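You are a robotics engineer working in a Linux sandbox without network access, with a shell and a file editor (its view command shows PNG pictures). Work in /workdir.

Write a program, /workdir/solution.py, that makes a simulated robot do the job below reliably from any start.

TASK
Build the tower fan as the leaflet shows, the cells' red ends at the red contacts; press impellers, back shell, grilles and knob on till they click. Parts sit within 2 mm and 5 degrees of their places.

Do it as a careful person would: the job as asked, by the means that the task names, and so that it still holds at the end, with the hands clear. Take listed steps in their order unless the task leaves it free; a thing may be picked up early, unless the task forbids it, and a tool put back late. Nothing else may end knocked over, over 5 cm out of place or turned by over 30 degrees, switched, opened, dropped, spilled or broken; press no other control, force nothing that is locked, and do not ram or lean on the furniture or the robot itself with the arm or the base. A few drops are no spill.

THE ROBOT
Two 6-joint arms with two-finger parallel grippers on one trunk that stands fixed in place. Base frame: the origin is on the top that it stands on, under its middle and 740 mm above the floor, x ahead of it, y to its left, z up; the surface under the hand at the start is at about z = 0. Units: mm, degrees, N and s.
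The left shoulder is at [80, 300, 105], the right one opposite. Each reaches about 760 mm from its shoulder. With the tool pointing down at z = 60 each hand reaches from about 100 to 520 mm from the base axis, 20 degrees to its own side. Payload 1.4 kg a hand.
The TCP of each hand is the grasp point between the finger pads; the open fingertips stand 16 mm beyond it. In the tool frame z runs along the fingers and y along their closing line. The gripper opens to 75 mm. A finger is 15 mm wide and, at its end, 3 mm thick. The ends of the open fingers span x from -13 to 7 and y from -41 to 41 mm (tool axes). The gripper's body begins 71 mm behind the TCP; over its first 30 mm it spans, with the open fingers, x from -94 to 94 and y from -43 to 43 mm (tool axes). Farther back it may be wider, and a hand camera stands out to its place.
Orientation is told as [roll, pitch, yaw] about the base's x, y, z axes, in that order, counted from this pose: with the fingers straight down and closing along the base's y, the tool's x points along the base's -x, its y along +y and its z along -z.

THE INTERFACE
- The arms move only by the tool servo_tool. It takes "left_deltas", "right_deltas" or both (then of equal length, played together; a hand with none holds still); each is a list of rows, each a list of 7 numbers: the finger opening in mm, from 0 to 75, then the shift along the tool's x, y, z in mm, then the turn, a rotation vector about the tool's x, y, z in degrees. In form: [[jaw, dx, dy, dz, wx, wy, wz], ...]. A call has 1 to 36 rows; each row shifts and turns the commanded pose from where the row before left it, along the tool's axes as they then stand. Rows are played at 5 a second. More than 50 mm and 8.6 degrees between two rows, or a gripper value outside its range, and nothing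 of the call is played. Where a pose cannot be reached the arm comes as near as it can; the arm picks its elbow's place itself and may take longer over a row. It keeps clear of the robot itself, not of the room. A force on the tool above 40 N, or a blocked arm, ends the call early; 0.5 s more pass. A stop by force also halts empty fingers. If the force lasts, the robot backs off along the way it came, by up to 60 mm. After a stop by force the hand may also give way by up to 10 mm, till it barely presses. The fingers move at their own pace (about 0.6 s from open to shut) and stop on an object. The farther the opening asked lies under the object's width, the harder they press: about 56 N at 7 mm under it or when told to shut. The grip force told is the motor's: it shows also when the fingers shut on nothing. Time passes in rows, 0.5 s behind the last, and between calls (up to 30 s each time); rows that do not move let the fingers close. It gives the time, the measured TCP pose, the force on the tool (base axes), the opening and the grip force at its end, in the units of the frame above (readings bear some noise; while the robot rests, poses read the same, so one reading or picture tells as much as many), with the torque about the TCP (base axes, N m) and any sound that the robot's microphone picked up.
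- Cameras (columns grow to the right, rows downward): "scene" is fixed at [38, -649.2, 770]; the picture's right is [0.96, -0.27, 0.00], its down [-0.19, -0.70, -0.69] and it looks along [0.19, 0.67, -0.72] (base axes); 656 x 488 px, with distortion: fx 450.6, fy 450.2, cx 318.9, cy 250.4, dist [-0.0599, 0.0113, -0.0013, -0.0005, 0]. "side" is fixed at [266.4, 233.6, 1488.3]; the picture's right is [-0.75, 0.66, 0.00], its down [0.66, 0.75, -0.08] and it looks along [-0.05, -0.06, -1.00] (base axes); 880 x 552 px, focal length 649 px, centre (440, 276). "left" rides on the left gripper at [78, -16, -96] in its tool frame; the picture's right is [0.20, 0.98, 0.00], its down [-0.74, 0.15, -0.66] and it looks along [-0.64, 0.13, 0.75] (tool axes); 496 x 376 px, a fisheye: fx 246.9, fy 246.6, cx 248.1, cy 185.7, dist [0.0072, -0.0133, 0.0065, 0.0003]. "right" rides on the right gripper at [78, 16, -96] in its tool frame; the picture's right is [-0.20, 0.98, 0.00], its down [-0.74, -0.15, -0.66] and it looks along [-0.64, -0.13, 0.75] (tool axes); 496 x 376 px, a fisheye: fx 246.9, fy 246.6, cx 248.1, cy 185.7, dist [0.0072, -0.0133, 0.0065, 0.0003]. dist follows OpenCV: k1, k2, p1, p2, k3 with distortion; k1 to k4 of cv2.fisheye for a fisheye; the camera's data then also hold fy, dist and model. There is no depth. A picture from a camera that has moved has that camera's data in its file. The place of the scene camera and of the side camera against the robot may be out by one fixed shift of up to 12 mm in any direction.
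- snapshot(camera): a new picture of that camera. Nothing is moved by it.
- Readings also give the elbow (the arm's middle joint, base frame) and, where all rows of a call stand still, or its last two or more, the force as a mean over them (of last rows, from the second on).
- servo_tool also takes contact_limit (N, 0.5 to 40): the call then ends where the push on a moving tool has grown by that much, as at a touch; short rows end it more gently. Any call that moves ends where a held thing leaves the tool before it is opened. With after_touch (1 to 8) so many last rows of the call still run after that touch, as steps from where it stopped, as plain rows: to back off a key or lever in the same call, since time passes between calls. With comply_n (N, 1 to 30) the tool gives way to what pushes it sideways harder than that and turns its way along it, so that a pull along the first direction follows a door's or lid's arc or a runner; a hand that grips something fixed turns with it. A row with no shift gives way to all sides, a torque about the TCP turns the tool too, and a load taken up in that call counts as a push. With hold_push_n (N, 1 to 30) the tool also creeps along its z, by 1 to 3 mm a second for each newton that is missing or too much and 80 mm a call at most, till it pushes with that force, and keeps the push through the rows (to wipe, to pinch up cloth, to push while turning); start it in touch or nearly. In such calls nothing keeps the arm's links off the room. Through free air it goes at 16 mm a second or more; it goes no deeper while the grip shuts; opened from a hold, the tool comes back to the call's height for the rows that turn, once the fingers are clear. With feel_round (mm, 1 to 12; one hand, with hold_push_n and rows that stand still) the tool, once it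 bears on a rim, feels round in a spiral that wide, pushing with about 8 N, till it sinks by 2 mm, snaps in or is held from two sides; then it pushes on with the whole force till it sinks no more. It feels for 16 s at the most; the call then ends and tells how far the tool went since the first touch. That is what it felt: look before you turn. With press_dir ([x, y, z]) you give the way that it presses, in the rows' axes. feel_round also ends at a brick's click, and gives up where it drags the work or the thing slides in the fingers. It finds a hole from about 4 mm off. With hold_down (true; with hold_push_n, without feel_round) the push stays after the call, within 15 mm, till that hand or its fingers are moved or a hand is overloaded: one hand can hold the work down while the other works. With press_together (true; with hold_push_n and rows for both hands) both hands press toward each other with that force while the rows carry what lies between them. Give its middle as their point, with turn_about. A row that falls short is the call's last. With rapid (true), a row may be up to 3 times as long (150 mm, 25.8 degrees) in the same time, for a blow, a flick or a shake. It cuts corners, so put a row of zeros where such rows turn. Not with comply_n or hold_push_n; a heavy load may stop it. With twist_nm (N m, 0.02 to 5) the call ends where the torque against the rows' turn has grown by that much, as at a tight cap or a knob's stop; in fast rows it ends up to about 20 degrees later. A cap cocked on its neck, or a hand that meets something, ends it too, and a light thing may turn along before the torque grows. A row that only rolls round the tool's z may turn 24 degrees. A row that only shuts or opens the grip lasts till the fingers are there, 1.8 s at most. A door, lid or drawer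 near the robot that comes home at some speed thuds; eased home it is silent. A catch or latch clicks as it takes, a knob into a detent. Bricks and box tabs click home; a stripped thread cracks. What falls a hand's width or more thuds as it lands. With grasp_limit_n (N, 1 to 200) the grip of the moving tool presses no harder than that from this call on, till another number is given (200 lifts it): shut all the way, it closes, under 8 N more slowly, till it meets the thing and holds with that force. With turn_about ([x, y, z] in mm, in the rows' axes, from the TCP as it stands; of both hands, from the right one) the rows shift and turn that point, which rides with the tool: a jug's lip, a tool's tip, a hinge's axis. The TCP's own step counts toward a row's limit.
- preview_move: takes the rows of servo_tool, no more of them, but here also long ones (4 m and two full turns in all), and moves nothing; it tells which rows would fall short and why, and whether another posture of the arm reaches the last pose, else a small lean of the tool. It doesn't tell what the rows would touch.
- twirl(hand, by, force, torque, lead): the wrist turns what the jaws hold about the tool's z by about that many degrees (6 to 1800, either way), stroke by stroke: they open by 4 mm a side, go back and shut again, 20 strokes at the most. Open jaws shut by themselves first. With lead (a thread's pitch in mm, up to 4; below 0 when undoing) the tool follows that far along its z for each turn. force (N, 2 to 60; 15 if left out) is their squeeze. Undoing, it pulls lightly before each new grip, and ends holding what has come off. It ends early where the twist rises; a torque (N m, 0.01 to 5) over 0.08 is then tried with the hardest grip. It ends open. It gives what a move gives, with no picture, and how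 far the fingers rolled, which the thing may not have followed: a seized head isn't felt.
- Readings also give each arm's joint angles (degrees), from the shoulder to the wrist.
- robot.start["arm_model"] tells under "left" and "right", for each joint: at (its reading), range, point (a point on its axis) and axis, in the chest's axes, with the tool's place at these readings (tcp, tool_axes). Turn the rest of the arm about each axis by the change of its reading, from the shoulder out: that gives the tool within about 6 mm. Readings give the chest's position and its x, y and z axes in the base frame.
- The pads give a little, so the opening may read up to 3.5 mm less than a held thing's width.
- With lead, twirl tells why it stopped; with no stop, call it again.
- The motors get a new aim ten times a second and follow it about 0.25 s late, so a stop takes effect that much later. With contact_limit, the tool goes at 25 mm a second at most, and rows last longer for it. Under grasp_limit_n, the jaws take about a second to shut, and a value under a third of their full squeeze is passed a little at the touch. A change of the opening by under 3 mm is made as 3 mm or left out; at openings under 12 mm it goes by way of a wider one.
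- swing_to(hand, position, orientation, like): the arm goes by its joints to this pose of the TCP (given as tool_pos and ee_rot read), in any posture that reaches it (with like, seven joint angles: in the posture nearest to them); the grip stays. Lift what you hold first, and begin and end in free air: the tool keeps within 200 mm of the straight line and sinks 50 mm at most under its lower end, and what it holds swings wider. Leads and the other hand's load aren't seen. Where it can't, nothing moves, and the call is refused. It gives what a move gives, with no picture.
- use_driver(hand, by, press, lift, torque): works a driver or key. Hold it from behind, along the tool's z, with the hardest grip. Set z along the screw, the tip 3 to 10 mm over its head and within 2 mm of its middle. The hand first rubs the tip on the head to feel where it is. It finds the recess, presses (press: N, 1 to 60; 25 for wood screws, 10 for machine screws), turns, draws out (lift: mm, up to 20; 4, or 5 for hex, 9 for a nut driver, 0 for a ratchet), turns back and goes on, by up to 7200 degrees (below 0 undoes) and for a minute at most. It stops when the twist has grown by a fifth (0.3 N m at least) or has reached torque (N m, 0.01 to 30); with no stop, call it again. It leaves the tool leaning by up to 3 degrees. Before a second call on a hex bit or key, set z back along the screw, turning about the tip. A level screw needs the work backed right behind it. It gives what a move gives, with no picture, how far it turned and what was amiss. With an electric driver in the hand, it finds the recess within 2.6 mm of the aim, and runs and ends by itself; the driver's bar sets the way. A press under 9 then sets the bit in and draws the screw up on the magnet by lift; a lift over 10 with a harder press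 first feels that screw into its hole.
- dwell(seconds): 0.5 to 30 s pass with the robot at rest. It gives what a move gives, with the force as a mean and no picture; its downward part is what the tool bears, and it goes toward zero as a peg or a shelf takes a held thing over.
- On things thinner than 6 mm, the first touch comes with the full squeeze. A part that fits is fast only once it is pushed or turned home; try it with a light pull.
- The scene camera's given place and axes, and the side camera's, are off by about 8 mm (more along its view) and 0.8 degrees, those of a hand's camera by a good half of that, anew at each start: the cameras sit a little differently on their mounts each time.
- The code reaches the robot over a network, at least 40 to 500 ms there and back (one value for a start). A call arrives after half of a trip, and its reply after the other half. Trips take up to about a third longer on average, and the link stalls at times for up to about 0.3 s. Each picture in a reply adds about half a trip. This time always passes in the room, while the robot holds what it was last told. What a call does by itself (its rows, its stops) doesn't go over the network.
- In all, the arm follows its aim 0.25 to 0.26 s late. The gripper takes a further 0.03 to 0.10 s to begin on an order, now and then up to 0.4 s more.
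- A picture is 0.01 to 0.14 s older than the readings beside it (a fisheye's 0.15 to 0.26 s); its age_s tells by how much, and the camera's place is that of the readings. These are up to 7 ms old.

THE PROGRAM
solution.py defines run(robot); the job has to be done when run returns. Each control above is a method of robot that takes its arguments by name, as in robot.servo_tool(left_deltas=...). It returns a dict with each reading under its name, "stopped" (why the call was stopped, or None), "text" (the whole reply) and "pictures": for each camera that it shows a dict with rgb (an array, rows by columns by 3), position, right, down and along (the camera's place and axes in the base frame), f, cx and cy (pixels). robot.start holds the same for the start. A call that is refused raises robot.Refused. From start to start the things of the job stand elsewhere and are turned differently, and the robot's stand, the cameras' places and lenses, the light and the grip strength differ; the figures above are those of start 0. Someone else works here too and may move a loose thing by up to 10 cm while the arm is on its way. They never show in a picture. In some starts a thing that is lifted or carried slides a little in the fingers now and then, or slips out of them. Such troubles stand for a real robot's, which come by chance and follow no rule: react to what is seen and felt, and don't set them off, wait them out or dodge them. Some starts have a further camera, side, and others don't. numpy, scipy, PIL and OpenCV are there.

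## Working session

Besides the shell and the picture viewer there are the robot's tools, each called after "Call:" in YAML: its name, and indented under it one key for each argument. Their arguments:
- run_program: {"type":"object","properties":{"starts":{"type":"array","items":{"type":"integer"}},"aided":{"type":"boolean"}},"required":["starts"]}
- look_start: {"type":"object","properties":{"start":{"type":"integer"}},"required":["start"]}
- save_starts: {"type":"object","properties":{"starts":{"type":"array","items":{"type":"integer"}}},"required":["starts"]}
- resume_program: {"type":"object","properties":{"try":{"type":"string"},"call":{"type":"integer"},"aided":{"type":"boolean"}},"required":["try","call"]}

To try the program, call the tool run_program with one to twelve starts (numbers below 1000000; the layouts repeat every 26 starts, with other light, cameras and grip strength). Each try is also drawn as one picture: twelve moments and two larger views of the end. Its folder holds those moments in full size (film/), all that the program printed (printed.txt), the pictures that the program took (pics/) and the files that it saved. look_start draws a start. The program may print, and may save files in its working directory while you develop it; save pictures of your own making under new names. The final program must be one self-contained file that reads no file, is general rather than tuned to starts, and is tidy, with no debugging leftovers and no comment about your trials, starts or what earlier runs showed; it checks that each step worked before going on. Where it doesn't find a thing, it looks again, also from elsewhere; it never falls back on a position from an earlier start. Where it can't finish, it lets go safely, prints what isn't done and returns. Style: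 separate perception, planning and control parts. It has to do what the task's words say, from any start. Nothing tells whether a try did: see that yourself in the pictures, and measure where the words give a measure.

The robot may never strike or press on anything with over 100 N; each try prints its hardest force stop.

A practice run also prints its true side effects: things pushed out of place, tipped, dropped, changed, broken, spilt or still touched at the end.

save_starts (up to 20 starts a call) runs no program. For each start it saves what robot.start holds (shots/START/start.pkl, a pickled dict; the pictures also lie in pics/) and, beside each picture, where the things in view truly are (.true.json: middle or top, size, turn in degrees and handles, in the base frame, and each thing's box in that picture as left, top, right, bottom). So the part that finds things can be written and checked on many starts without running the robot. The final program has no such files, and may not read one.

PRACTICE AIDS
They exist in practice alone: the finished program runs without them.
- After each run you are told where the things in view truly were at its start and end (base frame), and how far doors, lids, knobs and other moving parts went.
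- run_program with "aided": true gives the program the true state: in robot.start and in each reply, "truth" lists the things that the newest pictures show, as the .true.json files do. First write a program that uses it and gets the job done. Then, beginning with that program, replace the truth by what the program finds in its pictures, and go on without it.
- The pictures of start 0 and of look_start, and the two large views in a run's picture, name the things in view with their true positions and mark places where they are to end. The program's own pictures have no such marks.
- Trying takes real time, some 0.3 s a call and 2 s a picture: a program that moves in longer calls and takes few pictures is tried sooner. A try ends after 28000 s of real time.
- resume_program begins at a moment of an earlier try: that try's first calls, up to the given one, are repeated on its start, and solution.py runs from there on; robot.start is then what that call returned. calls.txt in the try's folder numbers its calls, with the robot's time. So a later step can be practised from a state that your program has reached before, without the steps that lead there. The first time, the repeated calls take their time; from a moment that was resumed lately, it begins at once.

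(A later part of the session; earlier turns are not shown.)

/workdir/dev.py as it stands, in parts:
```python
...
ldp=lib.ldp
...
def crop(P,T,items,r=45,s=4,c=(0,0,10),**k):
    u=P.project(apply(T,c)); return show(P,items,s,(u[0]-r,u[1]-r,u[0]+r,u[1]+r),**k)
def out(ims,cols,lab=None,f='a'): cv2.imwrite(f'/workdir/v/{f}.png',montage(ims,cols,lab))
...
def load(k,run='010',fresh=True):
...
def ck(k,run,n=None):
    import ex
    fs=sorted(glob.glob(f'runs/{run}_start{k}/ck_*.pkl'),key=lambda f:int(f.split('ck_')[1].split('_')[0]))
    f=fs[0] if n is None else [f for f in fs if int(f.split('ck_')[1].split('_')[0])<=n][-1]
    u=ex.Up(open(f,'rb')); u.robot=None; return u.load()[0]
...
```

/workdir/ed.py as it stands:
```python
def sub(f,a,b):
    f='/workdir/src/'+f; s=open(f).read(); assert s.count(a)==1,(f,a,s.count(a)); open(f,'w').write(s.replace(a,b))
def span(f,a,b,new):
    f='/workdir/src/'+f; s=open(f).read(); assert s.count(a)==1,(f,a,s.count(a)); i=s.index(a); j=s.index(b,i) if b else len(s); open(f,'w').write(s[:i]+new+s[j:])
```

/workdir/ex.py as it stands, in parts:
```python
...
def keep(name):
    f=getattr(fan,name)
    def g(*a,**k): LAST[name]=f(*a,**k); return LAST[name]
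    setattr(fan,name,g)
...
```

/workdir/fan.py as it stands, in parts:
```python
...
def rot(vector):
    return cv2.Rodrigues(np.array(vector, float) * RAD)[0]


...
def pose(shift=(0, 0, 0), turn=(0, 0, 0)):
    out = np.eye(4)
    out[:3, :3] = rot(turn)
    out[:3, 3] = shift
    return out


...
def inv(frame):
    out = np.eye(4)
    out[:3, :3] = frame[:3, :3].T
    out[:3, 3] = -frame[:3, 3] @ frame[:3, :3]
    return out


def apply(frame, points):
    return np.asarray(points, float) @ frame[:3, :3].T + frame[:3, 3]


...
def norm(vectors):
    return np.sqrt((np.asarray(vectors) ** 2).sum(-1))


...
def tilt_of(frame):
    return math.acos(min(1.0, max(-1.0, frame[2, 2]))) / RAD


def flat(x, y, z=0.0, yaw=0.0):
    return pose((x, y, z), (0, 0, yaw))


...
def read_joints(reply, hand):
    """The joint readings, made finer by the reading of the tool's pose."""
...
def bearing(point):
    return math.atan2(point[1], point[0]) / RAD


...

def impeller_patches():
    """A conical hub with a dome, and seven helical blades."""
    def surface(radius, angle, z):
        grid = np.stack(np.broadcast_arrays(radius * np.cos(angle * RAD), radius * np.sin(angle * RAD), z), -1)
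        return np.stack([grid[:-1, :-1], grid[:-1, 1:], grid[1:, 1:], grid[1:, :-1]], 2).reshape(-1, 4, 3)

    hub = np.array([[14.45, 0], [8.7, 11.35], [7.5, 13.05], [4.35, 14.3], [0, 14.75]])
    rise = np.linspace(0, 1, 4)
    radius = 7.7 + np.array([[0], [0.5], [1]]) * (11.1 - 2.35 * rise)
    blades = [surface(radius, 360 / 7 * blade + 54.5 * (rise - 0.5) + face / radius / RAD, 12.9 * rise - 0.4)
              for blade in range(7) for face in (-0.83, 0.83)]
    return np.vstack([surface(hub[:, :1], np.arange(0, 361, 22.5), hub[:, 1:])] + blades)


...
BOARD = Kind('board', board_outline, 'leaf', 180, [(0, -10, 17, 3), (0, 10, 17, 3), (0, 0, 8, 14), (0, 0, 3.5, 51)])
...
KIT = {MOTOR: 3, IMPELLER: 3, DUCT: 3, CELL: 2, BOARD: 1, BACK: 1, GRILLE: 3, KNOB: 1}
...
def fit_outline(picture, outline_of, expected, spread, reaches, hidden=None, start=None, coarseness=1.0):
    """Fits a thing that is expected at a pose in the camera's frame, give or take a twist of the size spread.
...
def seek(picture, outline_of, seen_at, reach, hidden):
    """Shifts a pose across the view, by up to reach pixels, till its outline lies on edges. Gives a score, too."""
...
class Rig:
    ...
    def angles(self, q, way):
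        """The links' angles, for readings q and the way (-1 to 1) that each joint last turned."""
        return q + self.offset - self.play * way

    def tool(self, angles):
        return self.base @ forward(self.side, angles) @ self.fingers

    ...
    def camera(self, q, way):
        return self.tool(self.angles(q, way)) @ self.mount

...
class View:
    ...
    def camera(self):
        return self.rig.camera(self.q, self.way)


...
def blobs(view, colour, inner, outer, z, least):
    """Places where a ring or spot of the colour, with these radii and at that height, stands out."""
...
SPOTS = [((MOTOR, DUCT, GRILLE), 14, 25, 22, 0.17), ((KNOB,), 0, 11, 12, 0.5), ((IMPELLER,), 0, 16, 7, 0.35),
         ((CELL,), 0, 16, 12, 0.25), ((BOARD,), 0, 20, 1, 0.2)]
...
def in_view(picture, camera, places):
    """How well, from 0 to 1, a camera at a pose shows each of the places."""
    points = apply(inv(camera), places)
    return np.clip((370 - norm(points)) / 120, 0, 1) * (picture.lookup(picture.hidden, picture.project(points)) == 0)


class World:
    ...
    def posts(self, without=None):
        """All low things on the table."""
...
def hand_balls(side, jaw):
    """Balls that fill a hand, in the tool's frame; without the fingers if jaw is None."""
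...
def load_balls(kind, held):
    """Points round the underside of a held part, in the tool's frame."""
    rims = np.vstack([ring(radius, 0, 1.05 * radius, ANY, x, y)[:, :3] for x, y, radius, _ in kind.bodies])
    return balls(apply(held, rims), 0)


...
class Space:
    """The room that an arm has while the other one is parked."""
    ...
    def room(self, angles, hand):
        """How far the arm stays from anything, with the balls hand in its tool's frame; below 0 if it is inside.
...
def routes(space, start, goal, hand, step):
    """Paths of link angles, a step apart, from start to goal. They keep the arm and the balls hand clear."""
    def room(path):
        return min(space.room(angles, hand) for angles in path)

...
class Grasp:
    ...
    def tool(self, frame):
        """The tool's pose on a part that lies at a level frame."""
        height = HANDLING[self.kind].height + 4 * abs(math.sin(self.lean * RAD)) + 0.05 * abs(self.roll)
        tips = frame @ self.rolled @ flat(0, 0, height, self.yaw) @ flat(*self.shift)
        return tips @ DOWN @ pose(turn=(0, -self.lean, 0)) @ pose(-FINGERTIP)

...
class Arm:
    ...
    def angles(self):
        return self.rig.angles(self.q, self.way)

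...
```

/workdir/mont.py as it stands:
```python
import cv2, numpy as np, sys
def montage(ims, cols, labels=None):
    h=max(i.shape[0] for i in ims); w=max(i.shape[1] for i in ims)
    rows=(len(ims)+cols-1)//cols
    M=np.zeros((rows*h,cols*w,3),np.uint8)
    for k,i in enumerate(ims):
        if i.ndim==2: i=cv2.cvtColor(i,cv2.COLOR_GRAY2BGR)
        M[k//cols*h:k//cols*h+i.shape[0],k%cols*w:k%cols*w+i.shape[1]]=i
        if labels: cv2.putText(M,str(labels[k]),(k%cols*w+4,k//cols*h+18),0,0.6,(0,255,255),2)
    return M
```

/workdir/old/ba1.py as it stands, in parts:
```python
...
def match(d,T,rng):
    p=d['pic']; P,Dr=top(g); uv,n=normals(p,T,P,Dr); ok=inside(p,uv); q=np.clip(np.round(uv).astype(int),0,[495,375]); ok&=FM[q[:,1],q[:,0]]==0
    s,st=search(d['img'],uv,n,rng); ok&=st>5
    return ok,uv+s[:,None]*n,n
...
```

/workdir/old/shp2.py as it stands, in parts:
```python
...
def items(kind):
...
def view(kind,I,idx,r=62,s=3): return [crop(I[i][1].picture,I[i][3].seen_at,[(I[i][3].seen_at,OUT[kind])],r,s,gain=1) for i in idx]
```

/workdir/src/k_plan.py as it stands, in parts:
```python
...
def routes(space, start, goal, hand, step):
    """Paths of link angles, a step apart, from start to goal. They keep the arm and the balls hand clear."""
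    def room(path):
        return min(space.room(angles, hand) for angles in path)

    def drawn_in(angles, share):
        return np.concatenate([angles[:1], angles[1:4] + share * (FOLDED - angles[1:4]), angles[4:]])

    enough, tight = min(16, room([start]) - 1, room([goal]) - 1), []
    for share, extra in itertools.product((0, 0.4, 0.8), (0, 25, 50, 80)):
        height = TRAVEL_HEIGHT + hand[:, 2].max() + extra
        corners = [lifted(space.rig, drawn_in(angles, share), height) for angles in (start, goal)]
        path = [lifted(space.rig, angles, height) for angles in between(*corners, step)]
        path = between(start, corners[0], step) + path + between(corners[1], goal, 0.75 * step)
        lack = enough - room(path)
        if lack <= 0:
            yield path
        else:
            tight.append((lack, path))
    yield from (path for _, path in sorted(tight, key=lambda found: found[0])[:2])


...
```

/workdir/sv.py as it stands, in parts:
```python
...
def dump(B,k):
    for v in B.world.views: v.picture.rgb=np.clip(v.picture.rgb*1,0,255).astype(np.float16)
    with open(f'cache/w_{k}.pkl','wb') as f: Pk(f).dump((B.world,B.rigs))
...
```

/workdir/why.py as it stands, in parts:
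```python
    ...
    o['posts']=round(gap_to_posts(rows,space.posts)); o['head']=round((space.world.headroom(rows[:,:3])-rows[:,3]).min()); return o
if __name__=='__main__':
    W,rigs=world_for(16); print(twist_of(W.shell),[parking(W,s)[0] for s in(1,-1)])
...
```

```bash
cd /workdir && export OMP_NUM_THREADS=1 && cat > t.py <<'E'
from dev import *
d=ck(131,'027',137); W=d['world']; rig=d['rigs'][0]
print('edges',W.edges,'leaflet',W.leaflet)
start=rig.angles(np.array([24.6,32,64,79.5,89,-46.2]),0); goal=rig.angles(np.array([-132.1,-17.3,119,77,91.3,87.8]),0)
S=Space(W,rig); hand=hand_balls(1,0)
print(S.room(start,hand),S.room(goal,hand))
for p in routes(S,start,goal,hand,5.5):
    print(len(p),[(round(a[0]),round(S.room(a,hand))) for a in p if S.room(a,hand)<16])
E
python3 t.py; grep -l "leant" runs/02[3-7]*/notes.txt runs/02[3-7]*/printed.txt 2>/dev/null
```

```text
edges [[-116. -664.]
 [ 684.  584.]] leaflet [432. -40.]
41.405933707596006 28.005652147101728
39 [(-62, 8), (-67, -2), (-73, -9), (-78, -13), (-83, -15), (-89, -15), (-94, -12), (-100, -7), (-105, 1), (-110, 10)]
35 [(-51, 5), (-56, -8), (-62, -18), (-67, -25), (-73, -30), (-78, -31), (-83, -30), (-89, -26), (-94, -20), (-100, -11), (-105, -1), (-110, 12)]
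runs/027_start131/notes.txt
```

View /workdir/runs/027_start131/film.png

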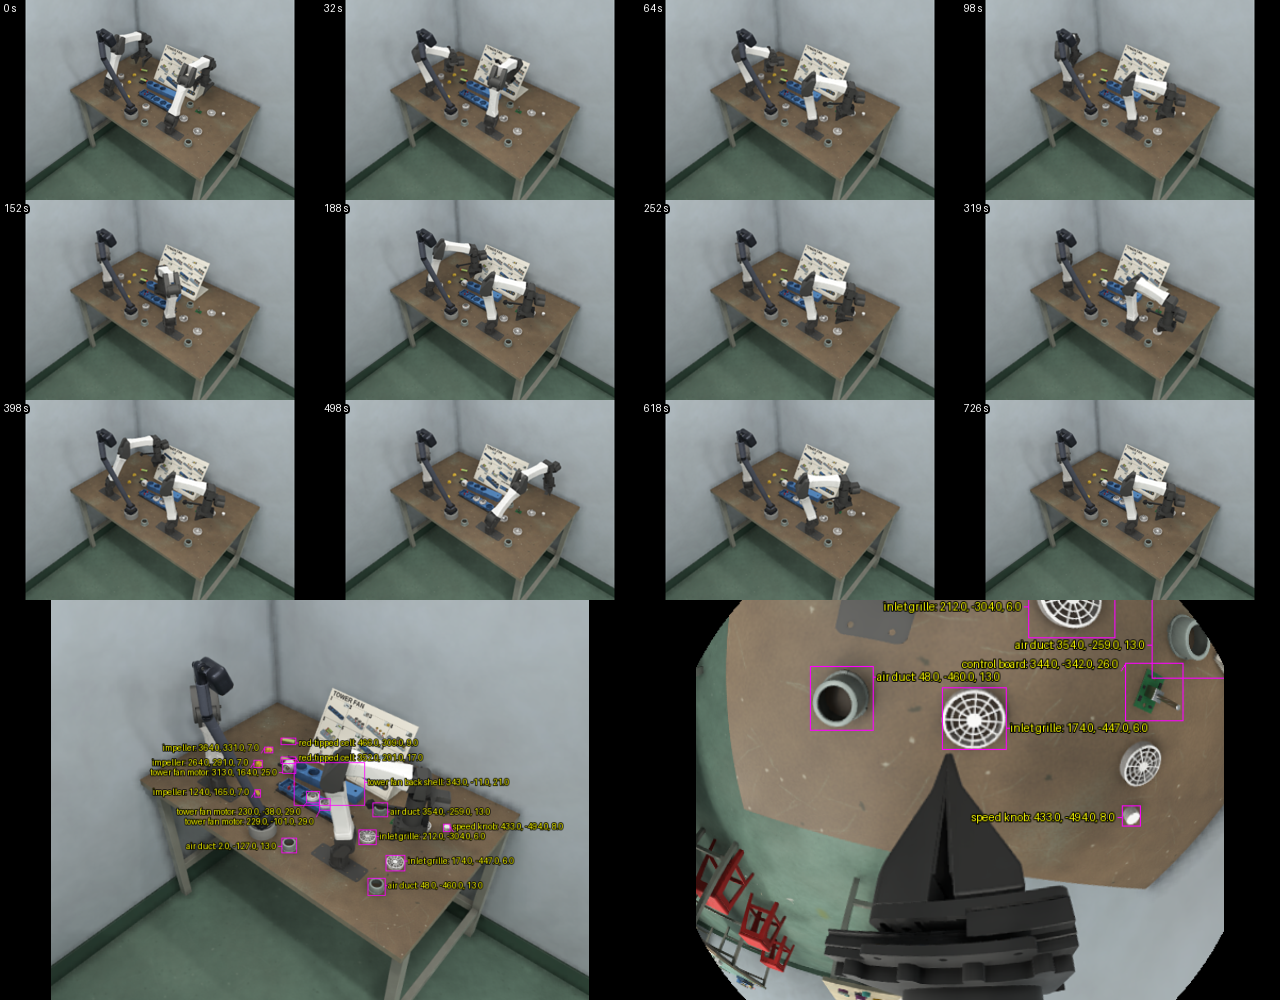

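```bash
cd /workdir && export OMP_NUM_THREADS=1 && cat > rt.py <<'E'
from dev import *
import ex,os
run=sys.argv[1]
for d in sorted(glob.glob(f'runs/{run}_start*')):
    k=d.split('start')[1]; D=ldp(d+'/log.pkl'); C=D['calls']; cks=sorted(int(f.split('ck_')[1].split('_')[0]) for f in glob.glob(d+'/ck_*.pkl'))
    cur=None; res=[]; tot=0
    for i,c in enumerate(C):
        if c['name']!='swing_to' or i+1>=len(C) or C[i+1]['name']!='servo_tool' or C[i+1]['n']==c['n']+1 or c['n']<cks[0]: continue
        j=i+1
        while 'aim' not in C[j]: j+=1
        if C[j]['rows']<4 and j==i+1: continue
        n=[x for x in cks if x<=c['n']][-1]
        if n!=cur: S=ck(k,run,n); cur=n
        h=C[j]['h']; rig=S['rigs'][h=='right']; W=S['world']
        start=rig.angles(read_joints(c['reply'],h),0); goal=rig.angles(C[j]['q'],0)
        if abs(goal-start).max()<3: continue
        sp=Space(W,rig); hand=hand_balls(rig.side,round(max(c['reply'][h+'_grip_width'],C[j]['reply'][h+'_grip_width'])))
        sp.posts=sp.posts[sp.posts[:,3]>55] if (sp.posts[:,3]>55).any() else sp.posts[:1]
        p=next(routes(sp,start,goal,hand,5.5)); r=min(sp.room(a,hand) for a in p); e=min(16,sp.room(start,hand)-1,sp.room(goal,hand)-1); tot+=1
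        if r<e: res.append((c['n'],c['tag'][:6],h[0],round(e),round(r)))
    print(k,tot,res,flush=True)
E
(python3 rt.py 025 > o1.txt 2>&1 &) ; timeout 550 python3 rt.py 027 > o2.txt 2>&1; sleep 5; cat o1.txt o2.txt
```

```text
52 53 []
53 46 []
59 59 []
61 46 []
66 47 []
67 48 []
68 44 []
69 50 []
72 51 []
73 47 []
74 51 []
75 49 []
112 48 [(187, 'look_f', 'r', 16, 8)]
116 54 []
130 60 []
131 60 [(211, 'look_f', 'l', 16, -3), (302, 'look_f', 'r', 16, 9)]
137 64 []
139 74 []
143 72 []
145 84 []
149 61 []
151 71 []
153 106 []
154 82 []
```

```bash
cd /workdir && cat > t1.py <<'E'
import glob,re,numpy as np,collections
np.set_printoptions(precision=2,suppress=True,linewidth=170)
R=collections.defaultdict(list); A=collections.defaultdict(list)
for f in sorted(glob.glob('runs/02[357]_start*/notes.txt')):
    kind=None; last=None
    for l in open(f):
        m=re.match(r'([A-Z ]+) [LR] \[',l)
        if m: kind=m.group(1)
        if l.startswith('   asm'): last=l
        if l.startswith(('  DONE','  ASKEW')):
            w=l.replace('[',' ').replace(']',' ').split(); v=list(map(float,w[1:9]))
            R[kind].append([v[0],np.hypot(v[2],v[3]),abs(v[4]),np.hypot(v[5],v[6]),float(last.split()[1]),int(last.split()[2])])
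            if 'ASKEW' in l: print(f[5:18],kind,l.strip())
        if 'UNSEEN' in l: A[kind].append((f[5:18],l.split()[1:3]))
for k,v in R.items():
    v=np.array(v); print(k,len(v),'support',np.sort(v[:,0])[:3],'xy',np.sort(v[:,1])[-3:],'z',np.sort(v[:,2])[-3:],'tilt',np.sort(v[:,3])[-3:],'asm',np.sort(v[:,4])[:3],np.sort(v[:,5])[:2])
for k,v in A.items(): print(k,len(v),v[:8])
E
python3 t1.py
```

```text
MOTOR 105 support [0.95 0.95 0.95] xy [0.73 0.76 0.76] z [0.9 0.9 1.2] tilt [0.51 0.51 0.57] asm [0.82 0.82 0.84] [210. 289.]
IMPELLER 97 support [0.88 0.89 0.89] xy [0.5  0.51 0.51] z [1.7 1.9 2.4] tilt [0.41 0.42 0.76] asm [0.79 0.85 0.86] [186. 193.]
DUCT 91 support [0.58 0.67 0.68] xy [0.64 0.71 0.73] z [1.  1.1 1.3] tilt [0.71 0.72 0.78] asm [0.76 0.78 0.78] [338. 367.]
CELL 56 support [0.81 0.82 0.83] xy [1.12 1.53 1.94] z [1.4 1.5 1.8] tilt [1.3 1.3 1.4] asm [0.81 0.81 0.83] [297. 303.]
BOARD 26 support [0.64 0.64 0.68] xy [0.72 0.78 0.89] z [0.6 0.6 0.8] tilt [0.61 0.71 0.82] asm [0.92 0.92 0.92] [203. 218.]
BACK SHELL 25 support [0.9 0.9 0.9] xy [0.22 0.22 0.28] z [0.2 0.2 0.2] tilt [0.22 0.3  0.4 ] asm [0.89 0.9  0.9 ] [419. 419.]
GRILLE 75 support [0.88 0.88 0.88] xy [0.5  0.5  0.58] z [0.9 0.9 0.9] tilt [0.67 0.71 0.78] asm [0.75 0.84 0.85] [346. 355.]
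KNOB 23 support [0.69 0.69 0.71] xy [0.73 0.76 0.98] z [0.7 0.7 0.9] tilt [0.51 0.64 0.71] asm [0.62 0.71 0.71] [96. 96.]
GRILLE 3 [('023_start48/n', ['0.37', '110']), ('025_start52/n', ['0.59', '248']), ('025_start52/n', ['0.54', '222'])]
BACK SHELL 21 [('025_start72/n', ['0.42', '68']), ('025_start72/n', ['0.40', '66']), ('025_start72/n', ['0.43', '70']), ('025_start72/n', ['0.36', '56']), ('025_start72/n', ['0.39', '38']), ('025_start72/n', ['0.42', '42']), ('025_start72/n', ['0.39', '41']), ('025_start72/n', ['0.39', '46'])]
```

```bash
cd /workdir && export OMP_NUM_THREADS=1 && python3 - <<'E'
s=open('rt.py').read()
s=s.replace("        sp.posts=sp.posts[sp.posts[:,3]>55] if (sp.posts[:,3]>55).any() else sp.posts[:1]\n","""        l=[x for x in D['log'] if x['n']<c['n'] and x['h']==h][-1]['load']
        if not(l and c['tag'] in('insert','put_down') and c['reply'][h+'_grip_width']>5 and abs(c['reply'][h+'_grip_width']-C[j]['reply'][h+'_grip_width'])<1 and c['reply'][h+'_grip_force']>10): continue
        K={q.name:q for q in KIT}[l[0]]; hand=np.vstack([hand,load_balls(K,l[2])]); t=rig.tool(start)[:2,3]
        me=min(W.loose,key=lambda p:norm(p.pose[:2,3]-t)+500*(p.kind is not K)); sp=Space(W,rig,me)
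""").replace("c['tag'][:6]","l[0]")
open('rt2.py','w').write(s)
E
(python3 rt2.py 025 > o1.txt 2>&1 &) ; timeout 550 python3 rt2.py 023 > o2.txt 2>&1;  timeout 250 python3 rt2.py 027 >> o2.txt 2>&1; sleep 5; cat o1.txt o2.txt
```

```text
52 20 []
53 18 []
59 22 [(685, 'cell', 'l', 11, 10)]
61 20 []
66 19 []
67 20 []
68 19 []
69 19 []
26 0 []
27 0 []
33 0 []
35 0 []
39 0 []
40 0 []
42 0 []
45 0 []
47 0 []
48 0 []
50 0 []
51 0 []
112 17 []
116 23 []
130 5 []
131 2 []
137 4 []
139 32 []
143 8 []
145 21 []
149 2 []
151 9 []
153 14 []
154 19 []
```

```bash
cd /workdir && export OMP_NUM_THREADS=1 && python3 - <<'E'
from ed import *
sub('k_plan.py',"""        lack = enough - room(path)
        if lack <= 0:
            yield path
        else:
            tight.append((lack, path))
    yield from (path for _, path in sorted(tight, key=lambda found: found[0])[:2])
""","""        least = room(path)
        if least >= enough:
            yield path
        elif least > min(0, enough - 6):
            tight.append((least, path))
    yield from (path for _, path in sorted(tight, key=lambda found: -found[0])[:2])
""")
E
cat > stray.py <<'E'
from dev import *
KD={k.name:k for k in KIT}
CASES={130:'impeller',131:'motor',149:'motor',137:'motor',143:'duct',151:'duct',153:'cell',139:'knob'}
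def case(k):
    rigs,V,D=load(k,'027',False); name=CASES[k]
    def odd(v):
        c=[t for t in v.truth if name in t['name'] and t['tilt']>(5 if name!='cell' else -1) and (name!='cell' or t['centre'][2]>10 and t['tilt']!=0 and abs(t['centre'][2]-30)>1)]
        return c[0] if c else None
    t=next(filter(None,map(odd,reversed(V))))
    i0=min(i for i,v in enumerate(V) if odd(v) and norm(np.subtract(odd(v)['centre'],t['centre']))<4)
    return rigs,V[i0:],D,t
if __name__=='__main__':
    ims=[];lab=[]; keep={}
    for k in CASES:
        rigs,V,D,t=case(k); print(k,len(V),t)
        sc=[(float(in_view(v.picture,v.camera,np.array(t['centre'],float)))*300-norm(v.camera[:3,3]-t['centre']),i) for i,v in enumerate(V)]
        good=[i for s,i in sorted(sc,reverse=True) if s>-150]; print('   views',[(i,round(norm(V[i].camera[:3,3]-t['centre']))) for i in good])
        keep[k]=([V[i] for i in sorted(good)],t,D['shell'])
        for i in (good*4)[:4]:
            ims.append(crop(V[i].picture,inv(V[i].camera)@flat(*t['centre']),[],r=40,s=2.2,c=(0,0,0))); lab.append(f'{k} v{i}')
    out(ims,8,lab); pickle.dump(keep,open('cache/stray.pkl','wb'))
E
python3 stray.py
```

```text
130 30 {'name': 'impeller', 'centre': [361.0, 59.0, 49.0], 'size': [37.0, 37.0, 14.0], 'yaw': 176.0, 'tilt': 20, 'foot_top_z': [34.0, 64.0]}
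   views [(12, 202), (4, 204), (21, 229), (0, 248), (1, 268)]
131 46 {'name': 'tower fan motor', 'centre': [313.0, 164.0, 25.0], 'size': [50.0, 50.0, 39.0], 'yaw': 101.0, 'tilt': 90, 'foot_top_z': [-4.0, 54.0]}
   views [(17, 210), (24, 217), (31, 239), (11, 240), (12, 244), (10, 261), (20, 278)]
149 52 {'name': 'tower fan motor', 'centre': [330.0, 77.0, 29.0], 'size': [50.0, 50.0, 39.0], 'yaw': 104.0, 'tilt': 76, 'foot_top_z': [-8.0, 66.0]}
   views [(6, 197), (40, 205), (4, 208), (5, 209), (3, 216), (7, 222), (22, 222), (25, 224), (16, 264), (21, 268), (8, 273)]
137 54 {'name': 'tower fan motor', 'centre': [213.0, 3.0, 26.0], 'size': [50.0, 50.0, 39.0], 'yaw': 78.0, 'tilt': 18, 'foot_top_z': [-3.0, 55.0]}
   views [(15, 158), (3, 165), (26, 197), (5, 231), (6, 231), (17, 232), (18, 232), (34, 250), (4, 253), (16, 254), (31, 276), (0, 289)]
143 39 {'name': 'air duct', 'centre': [332.0, -188.0, 20.0], 'size': [52.0, 52.0, 26.0], 'yaw': 13.0, 'tilt': 18, 'foot_top_z': [-2.0, 43.0]}
   views [(15, 215), (28, 228), (9, 231), (7, 291), (5, 296), (6, 296), (25, 297), (0, 298)]
151 38 {'name': 'air duct', 'centre': [313.0, 26.0, 16.0], 'size': [52.0, 52.0, 26.0], 'yaw': 153.0, 'tilt': 8, 'foot_top_z': [-1.0, 34.0]}
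   views [(6, 142), (5, 148), (4, 149), (3, 176), (7, 177), (32, 220), (8, 252), (9, 262), (20, 302)]
153 30 {'name': 'red-tipped cell', 'centre': [284.0, 83.0, 24.0], 'size': [65.0, 17.0, 17.0], 'yaw': -102.0, 'tilt': 45, 'foot_top_z': [-3.0, 51.0]}
   views [(0, 222), (10, 224), (2, 262), (21, 296)]
139 1 {'name': 'speed knob', 'centre': [108.0, 43.0, 49.0], 'size': [22.0, 22.0, 15.0], 'yaw': -135.0, 'tilt': 172, 'foot_top_z': [40.0, 58.0]}
   views [(0, 142)]
```

View /workdir/v/a.png

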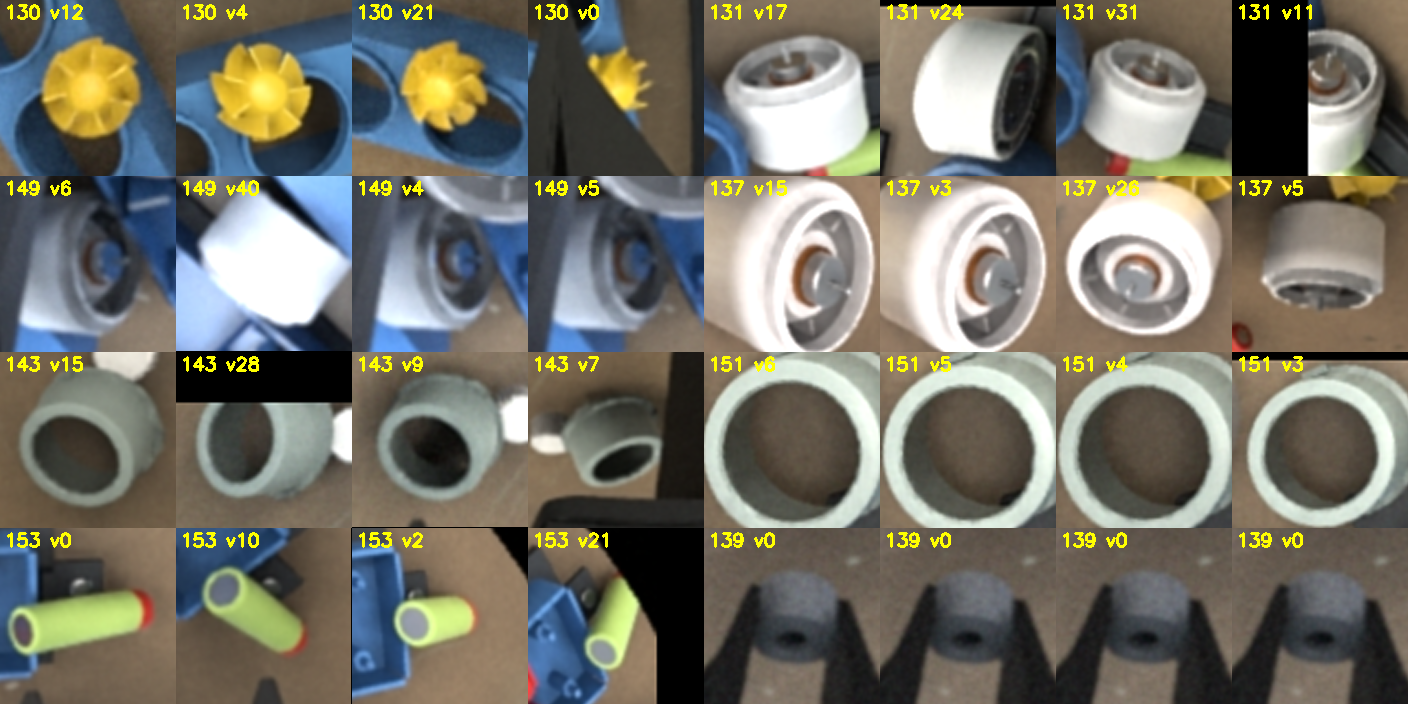

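```bash
cd /workdir && export OMP_NUM_THREADS=1 && cat src/c_pic.py && cat > st2.py <<'E'
from dev import *
from stray import CASES,KD
TILTS=[pose(turn=tilt*rot((0,0,way))[:,0]) for tilt,count in ((0,1),(22,6),(45,10),(68,12),(90,12)) for way in np.arange(count)*360/count]
def middle_of(kind): return np.array([0,0,min(32,max(b[3] for b in kind.bodies))/2*(kind is not BOARD)])
def sight_askew(view,kind,place,N=6):
    picture,world=view.picture,inv(view.camera); eye=view.camera[:3,3]
    starts=[]
    for z in (22,48):
        at=eye+(place-eye)*(z-eye[2])/(place[2]-eye[2])
        for tilt in TILTS:
            for yaw in np.arange(0,kind.period or 1,17):
                g=world@pose(at)@tilt@flat(*-middle_of(kind),yaw)
                starts.append(seek(picture,kind.outline,g,10*picture.focal[0]/norm(g[:3,3]),picture.hidden))
    starts.sort(key=lambda s:-s[0])
    fits=[fit_outline(picture,kind.outline,s,(15,15,15,12,12,12),(7,6,5,4,3,3,2,2,2)) for _,s in starts[:N]]
    return max(fits,key=lambda f:f.support*f.matched**.3)
if __name__=='__main__':
    K=ldp('cache/stray.pkl'); ims=[];lab=[]
    for k,(V,t,S) in K.items():
        if k==139: continue
        kind=KD[CASES[k]]; spot=next(s for a,*s in SPOTS if kind in a)
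        for v in V[:8]:
            c=np.array(t['centre']); eye=v.camera[:3,3]; z=spot[2]; cz=eye+(c-eye)*(z-eye[2])/(c[2]-eye[2])
            B=blobs(v,kind.colour,*spot); d=norm(B-cz[:2]) if len(B) else np.array([99])
            place=np.append(B[d.argmin()],z) if d.min()<25 else cz
            t0=time.time(); f=sight_askew(v,kind,place); T=v.camera@f.seen_at
            print(k,'blobs',len(B),'d %.0f'%d.min(),'sup %.2f shown %.2f n %d'%(f.support,f.shown,f.matched),apply(T,(0,0,t['size'][2]/2))-c,'tilt %.0f/%d'%(tilt_of(T),t['tilt']),'az %.0f'%bearing(T[:3,2]),'%.1fs'%(time.time()-t0))
            ims.append(crop(v.picture,inv(v.camera)@flat(*c),[(f.seen_at,kind.outline)],r=46,s=1.9,c=(0,0,0))); lab.append('%d %.2f'%(k,f.support))
    out(ims,8,lab)
E
python3 st2.py
```

```text
# ================================================== perception: pictures and edges

class Picture:
    """One picture of a hand's fisheye camera, with the readings that belong to it."""

    def __init__(self, data, jaw):
        self.rgb = cv2.GaussianBlur(data['rgb'].astype(np.float32), (0, 0), 0.6)
        self.focal = np.array([data['f'], data.get('fy', data['f'])])
        self.centre = np.array([data['cx'], data['cy']])
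        self.bend = np.array([*data['dist'][::-1], 1.0])
        self.size = np.array(self.rgb.shape[1::-1])
        self.jaw = jaw
        self.hidden = np.ones(self.rgb.shape[:2], np.uint8)
        cv2.circle(self.hidden, tuple(self.centre.astype(int)), int(1.08 * self.focal[0]), 0, -1)
        self.hidden[:3] = self.hidden[-3:] = self.hidden[:, :3] = self.hidden[:, -3:] = 1

    def project(self, points):
        """Pixels of points that are given in the camera's frame."""
        off = np.hypot(points[..., 0], points[..., 1]) + 1e-9
        angle = np.arctan2(off, points[..., 2])
        scale = angle * np.polyval(self.bend, np.minimum(angle, 1.3) ** 2) / off
        return points[..., :2] * scale[..., None] * self.focal + self.centre

    def rays(self, pixels):
        plane = (np.asarray(pixels, float) - self.centre) / self.focal
        angle = off = norm(plane) + 1e-9
        for _ in range(3):
            angle = off / np.polyval(self.bend, angle ** 2)
        return np.concatenate([plane * (np.sin(angle) / off)[..., None], np.cos(angle)[..., None]], -1)

    def lookup(self, image, pixels):
        at = np.clip(np.rint(pixels), 0, self.size - 1).astype(int)
        return image[at[..., 1], at[..., 0]]

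    def sample(self, pixels):
        return cv2.remap(self.rgb, pixels.astype(np.float32), None, cv2.INTER_LINEAR, borderMode=cv2.BORDER_REPLICATE)

    def cover(self, mask, points, margin):
        """Marks in the mask the hull of points that are given in the camera's frame."""
        hull = cv2.convexHull(np.rint(self.project(points)).astype(np.int32))
        cv2.fillConvexPoly(mask, hull, 1)
        if margin:
            cv2.polylines(mask, [hull], True, 1, 2 * margin)

    def find_edges(self, pixels, normals, tint, reach):
        """How far along each normal the nearest good edge lies, and its strength.

        The tint of an edge is the way that the colour changes along its normal; zeros stand for any change.
        """
        steps = np.arange(-reach - 1, reach + 1.1, 0.5)
        line = pixels[:, None] + steps[:, None] * normals[:, None]
        aside = normals[:, None, ::-1] * (1, -1)
        profile = (self.sample(line - aside) + self.sample(line) + self.sample(line + aside)) / 3
        change = profile[:, 2:] - profile[:, :-2]
        slope = np.where(tint.any(1)[:, None], (change * tint[:, None]).sum(2), norm(change) / math.sqrt(3))
        before, middle, after = slope[:, :-2], slope[:, 1:-1], slope[:, 2:]
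        steps = steps[2:-2]
        merit = np.where((middle >= before) & (middle > after), middle * np.exp(-0.5 * (steps / reach) ** 2), 0)
        pick = np.arange(len(pixels)), merit.argmax(1)
        before, middle, after = before[pick], middle[pick], after[pick]
        offset = steps[pick[1]] + 0.25 * (before - after) / np.minimum(before - 2 * middle + after, -1e-6)
        found = merit[pick] > 0
        return np.where(found, offset, 0), np.where(found, middle, 0)


# An outline is an array with a row for each point of a thing's edges: the point, the edge's direction, and its
# tint, which is how the colour on the edge's left differs from that on its right.
ANY, RED, BLUE = (0, 0, 0), (1, 0, 0), (0, 0, 1)


def edge_rows(points, directions, tint):
    return np.hstack([points, np.broadcast_to(directions, points.shape), np.broadcast_to(tint, points.shape)])


def polyline(corners, spacing, tint):
    rows = []
    for start, end in itertools.pairwise(np.array(corners, float)):
        length = norm(end - start)
        count = max(1, round(length / spacing))
        rows.append(edge_rows(start + np.outer((np.arange(count) + 0.5) / count, end - start),
                              (end - start) / length, tint))
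    return np.vstack(rows)


def arc(centre, radius, spacing, tint, start=0.0, end=360.0):
    """A level arc; seen from above, its inside is on the left when the angle grows."""
    count = max(1, round(abs(end - start) * RAD * radius / spacing))
    angle = (start + (end - start) * (np.arange(count) + 0.5) / count) * RAD
    x, y, z = np.cos(angle), np.sin(angle), np.zeros(count)
    return edge_rows(centre + radius * np.stack([x, y, z], 1), np.sign(end - start) * np.stack([-y, x, z], 1), tint)


def match_outline(picture, outline, seen_at, reach, hidden):
    """Matches an outline, whose pose in the camera's frame is seen_at, with the picture's edges.

    Gives for each point in view: how far off its edge lies, the edge's strength, and how the point moves
    across the edge with a twist of the thing.
    """
    points = apply(seen_at, outline[:, :3])
    pixels = picture.project(points)
    shown = picture.lookup(hidden, pixels) == 0
    outline, points, pixels = outline[shown], points[shown], pixels[shown]
    if not len(outline):
        return np.zeros(0), np.zeros(0), np.zeros((0, 6))
    drift = (picture.project(points[:, None] + 0.01 * seen_at[:3, :3].T) - pixels[:, None]) / 0.01
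    along = (outline[:, 3:6, None] * drift).sum(1)
    normals = along[:, ::-1] * (1, -1) / (norm(along)[:, None] + 1e-9)
    offset, strength = picture.find_edges(pixels, normals, outline[:, 6:], reach)
    slope = (drift * normals[:, None]).sum(2)
    return offset, strength, np.hstack([slope, np.cross(outline[:, :3], slope) * RAD])


def edge_weights(offset, strength, reach):
    """Weak and far edges count little."""
    spread = max(0.45, reach / 3.5)
    return np.clip(strength / 6 - 0.3, 0, 1) / (spread ** 2 + offset ** 2) * (abs(offset) < 4 * spread)


130 blobs 3 d 10 sup 0.52 shown 0.67 n 22 [ -0.1   22.49 -23.7 ] tilt 102/20 az -2 1.4s
130 blobs 3 d 15 sup 1.00 shown 1.00 n 78 [-2.1   2.09  0.45] tilt 20/20 az -168 1.0s
130 blobs 1 d 3 sup 0.96 shown 1.00 n 101 [ 0.63 -0.9   0.76] tilt 20/20 az -168 1.3s
130 blobs 3 d 3 sup 1.00 shown 1.00 n 95 [-0.72  0.3   1.16] tilt 20/20 az -163 1.3s
130 blobs 3 d 14 sup 0.98 shown 1.00 n 87 [-1.58  0.74  1.45] tilt 20/20 az -161 1.3s
131 blobs 4 d 26 sup 0.84 shown 1.00 n 102 [ 0.65  0.44 -1.2 ] tilt 90/90 az -168 0.4s
131 blobs 3 d 22 sup 0.51 shown 0.85 n 27 [20.85 15.78 12.6 ] tilt 66/90 az -87 0.4s
131 blobs 4 d 22 sup 0.53 shown 0.74 n 23 [23.29 -3.83  7.58] tilt 36/90 az -64 0.4s
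131 blobs 3 d 15 sup 0.71 shown 1.00 n 101 [ 6.41  3.81 -6.46] tilt 98/90 az -169 0.5s
131 blobs 8 d 11 sup 0.66 shown 1.00 n 70 [  0.99 -18.11 -17.11] tilt 87/90 az 10 0.3s
131 blobs 9 d 5 sup 0.72 shown 1.00 n 50 [ 2.59  1.18 -1.03] tilt 93/90 az -169 0.4s
131 blobs 4 d 12 sup 0.68 shown 1.00 n 87 [ 5.08  2.66 -5.48] tilt 97/90 az -172 0.3s
149 blobs 6 d 26 sup 0.55 shown 0.76 n 56 [ 11.61  18.38 -14.77] tilt 67/76 az -158 0.4s
149 blobs 6 d 27 sup 0.69 shown 0.75 n 78 [ 0.37 -1.68 -0.46] tilt 76/76 az -174 0.4s
149 blobs 6 d 29 sup 0.56 shown 0.75 n 65 [ 0.7  -4.76  2.36] tilt 68/76 az -161 0.4s
149 blobs 6 d 35 sup 0.58 shown 0.74 n 66 [ 5.77  5.43 -3.72] tilt 80/76 az -172 0.5s
149 blobs 6 d 27 sup 0.80 shown 0.85 n 96 [ 1.08 -1.41 -0.31] tilt 78/76 az -175 0.4s
149 blobs 5 d 117 sup 0.60 shown 0.75 n 52 [ 7.01 -4.6  -3.86] tilt 79/76 az -165 0.4s
149 blobs 5 d 138 sup 0.65 shown 0.84 n 31 [4.8  7.62 0.65] tilt 62/76 az 129 0.4s
149 blobs 7 d 147 sup 0.77 shown 0.73 n 68 [-1.39 -4.16  1.99] tilt 75/76 az -175 0.3s
137 blobs 3 d 12 sup 0.60 shown 0.74 n 26 [-7.76 19.34 17.24] tilt 48/18 az -122 0.4s
137 blobs 4 d 2 sup 1.00 shown 1.00 n 184 [ 0.47 -0.78 -0.1 ] tilt 18/18 az 21 0.7s
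137 blobs 5 d 5 sup 0.99 shown 1.00 n 122 [ 0.05  2.98 -0.14] tilt 18/18 az 23 0.3s
137 blobs 5 d 13 sup 0.96 shown 1.00 n 128 [0.89 3.22 0.03] tilt 18/18 az 21 0.3s
137 blobs 3 d 14 sup 0.98 shown 0.87 n 115 [-0.13  1.62  0.64] tilt 19/18 az 23 0.3s
137 blobs 5 d 3 sup 1.00 shown 1.00 n 192 [ 0.82 -0.28  0.09] tilt 18/18 az 21 0.7s
137 blobs 5 d 10 sup 0.98 shown 1.00 n 119 [ 0.3   3.05 -0.26] tilt 18/18 az 23 0.4s
137 blobs 5 d 10 sup 0.96 shown 1.00 n 128 [ 0.49  2.58 -0.05] tilt 18/18 az 23 0.5s
143 blobs 10 d 17 sup 0.95 shown 1.00 n 114 [0.03 4.04 3.09] tilt 18/18 az 25 0.3s
143 blobs 5 d 18 sup 0.90 shown 0.84 n 92 [-2.36  3.5   2.24] tilt 19/18 az 26 0.4s
143 blobs 6 d 29 sup 0.92 shown 0.92 n 100 [-2.14  1.32  1.68] tilt 18/18 az 28 0.4s
143 blobs 5 d 19 sup 0.91 shown 0.76 n 86 [-1.7   2.98  3.57] tilt 18/18 az 28 0.3s
143 blobs 6 d 32 sup 0.84 shown 1.00 n 126 [ 1.5  -0.87  1.5 ] tilt 19/18 az 32 0.4s
143 blobs 10 d 4 sup 0.95 shown 1.00 n 156 [-1.58 -0.51  4.78] tilt 20/18 az 30 0.4s
143 blobs 8 d 15 sup 0.93 shown 1.00 n 114 [-1.44 -0.94  3.09] tilt 19/18 az 27 0.3s
143 blobs 6 d 7 sup 0.96 shown 0.69 n 102 [ 1.34 -1.2   3.35] tilt 19/18 az 28 0.4s
151 blobs 10 d 5 sup 0.97 shown 0.97 n 183 [-2.86  2.95  0.88] tilt 8/8 az -75 0.7s
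151 blobs 8 d 65 sup 0.96 shown 1.00 n 217 [-3.07  1.89  0.58] tilt 8/8 az -76 1.1s
151 blobs 8 d 64 sup 0.96 shown 1.00 n 216 [-3.01  2.12  0.22] tilt 8/8 az -75 1.5s
151 blobs 8 d 52 sup 0.95 shown 1.00 n 225 [-3.05  1.5  -0.03] tilt 8/8 az -75 1.4s
151 blobs 11 d 58 sup 0.96 shown 1.00 n 185 [-2.95  2.55  0.64] tilt 8/8 az -74 0.7s
151 blobs 8 d 50 sup 0.91 shown 1.00 n 126 [-2.1   2.18  0.5 ] tilt 8/8 az -72 0.4s
151 blobs 7 d 14 sup 1.00 shown 1.00 n 132 [-3.78  1.43  1.19] tilt 7/8 az -74 0.4s
151 blobs 7 d 15 sup 0.77 shown 1.00 n 91 [-3.2   1.47  1.08] tilt 8/8 az -74 0.3s
153 blobs 2 d 5 sup 1.00 shown 1.00 n 91 [-0.37 -1.5   0.9 ] tilt 68/45 az 1 6.7s
153 blobs 3 d 3 sup 0.82 shown 1.00 n 61 [ 1.83  2.51 -4.41] tilt 47/45 az 21 4.4s
153 blobs 2 d 1 sup 1.00 shown 1.00 n 86 [ 1.72 -0.01 -2.66] tilt 69/45 az 1 5.5s
153 blobs 2 d 8 sup 0.66 shown 1.00 n 50 [-15.7  -32.18  24.38] tilt 89/45 az 122 3.8s
```

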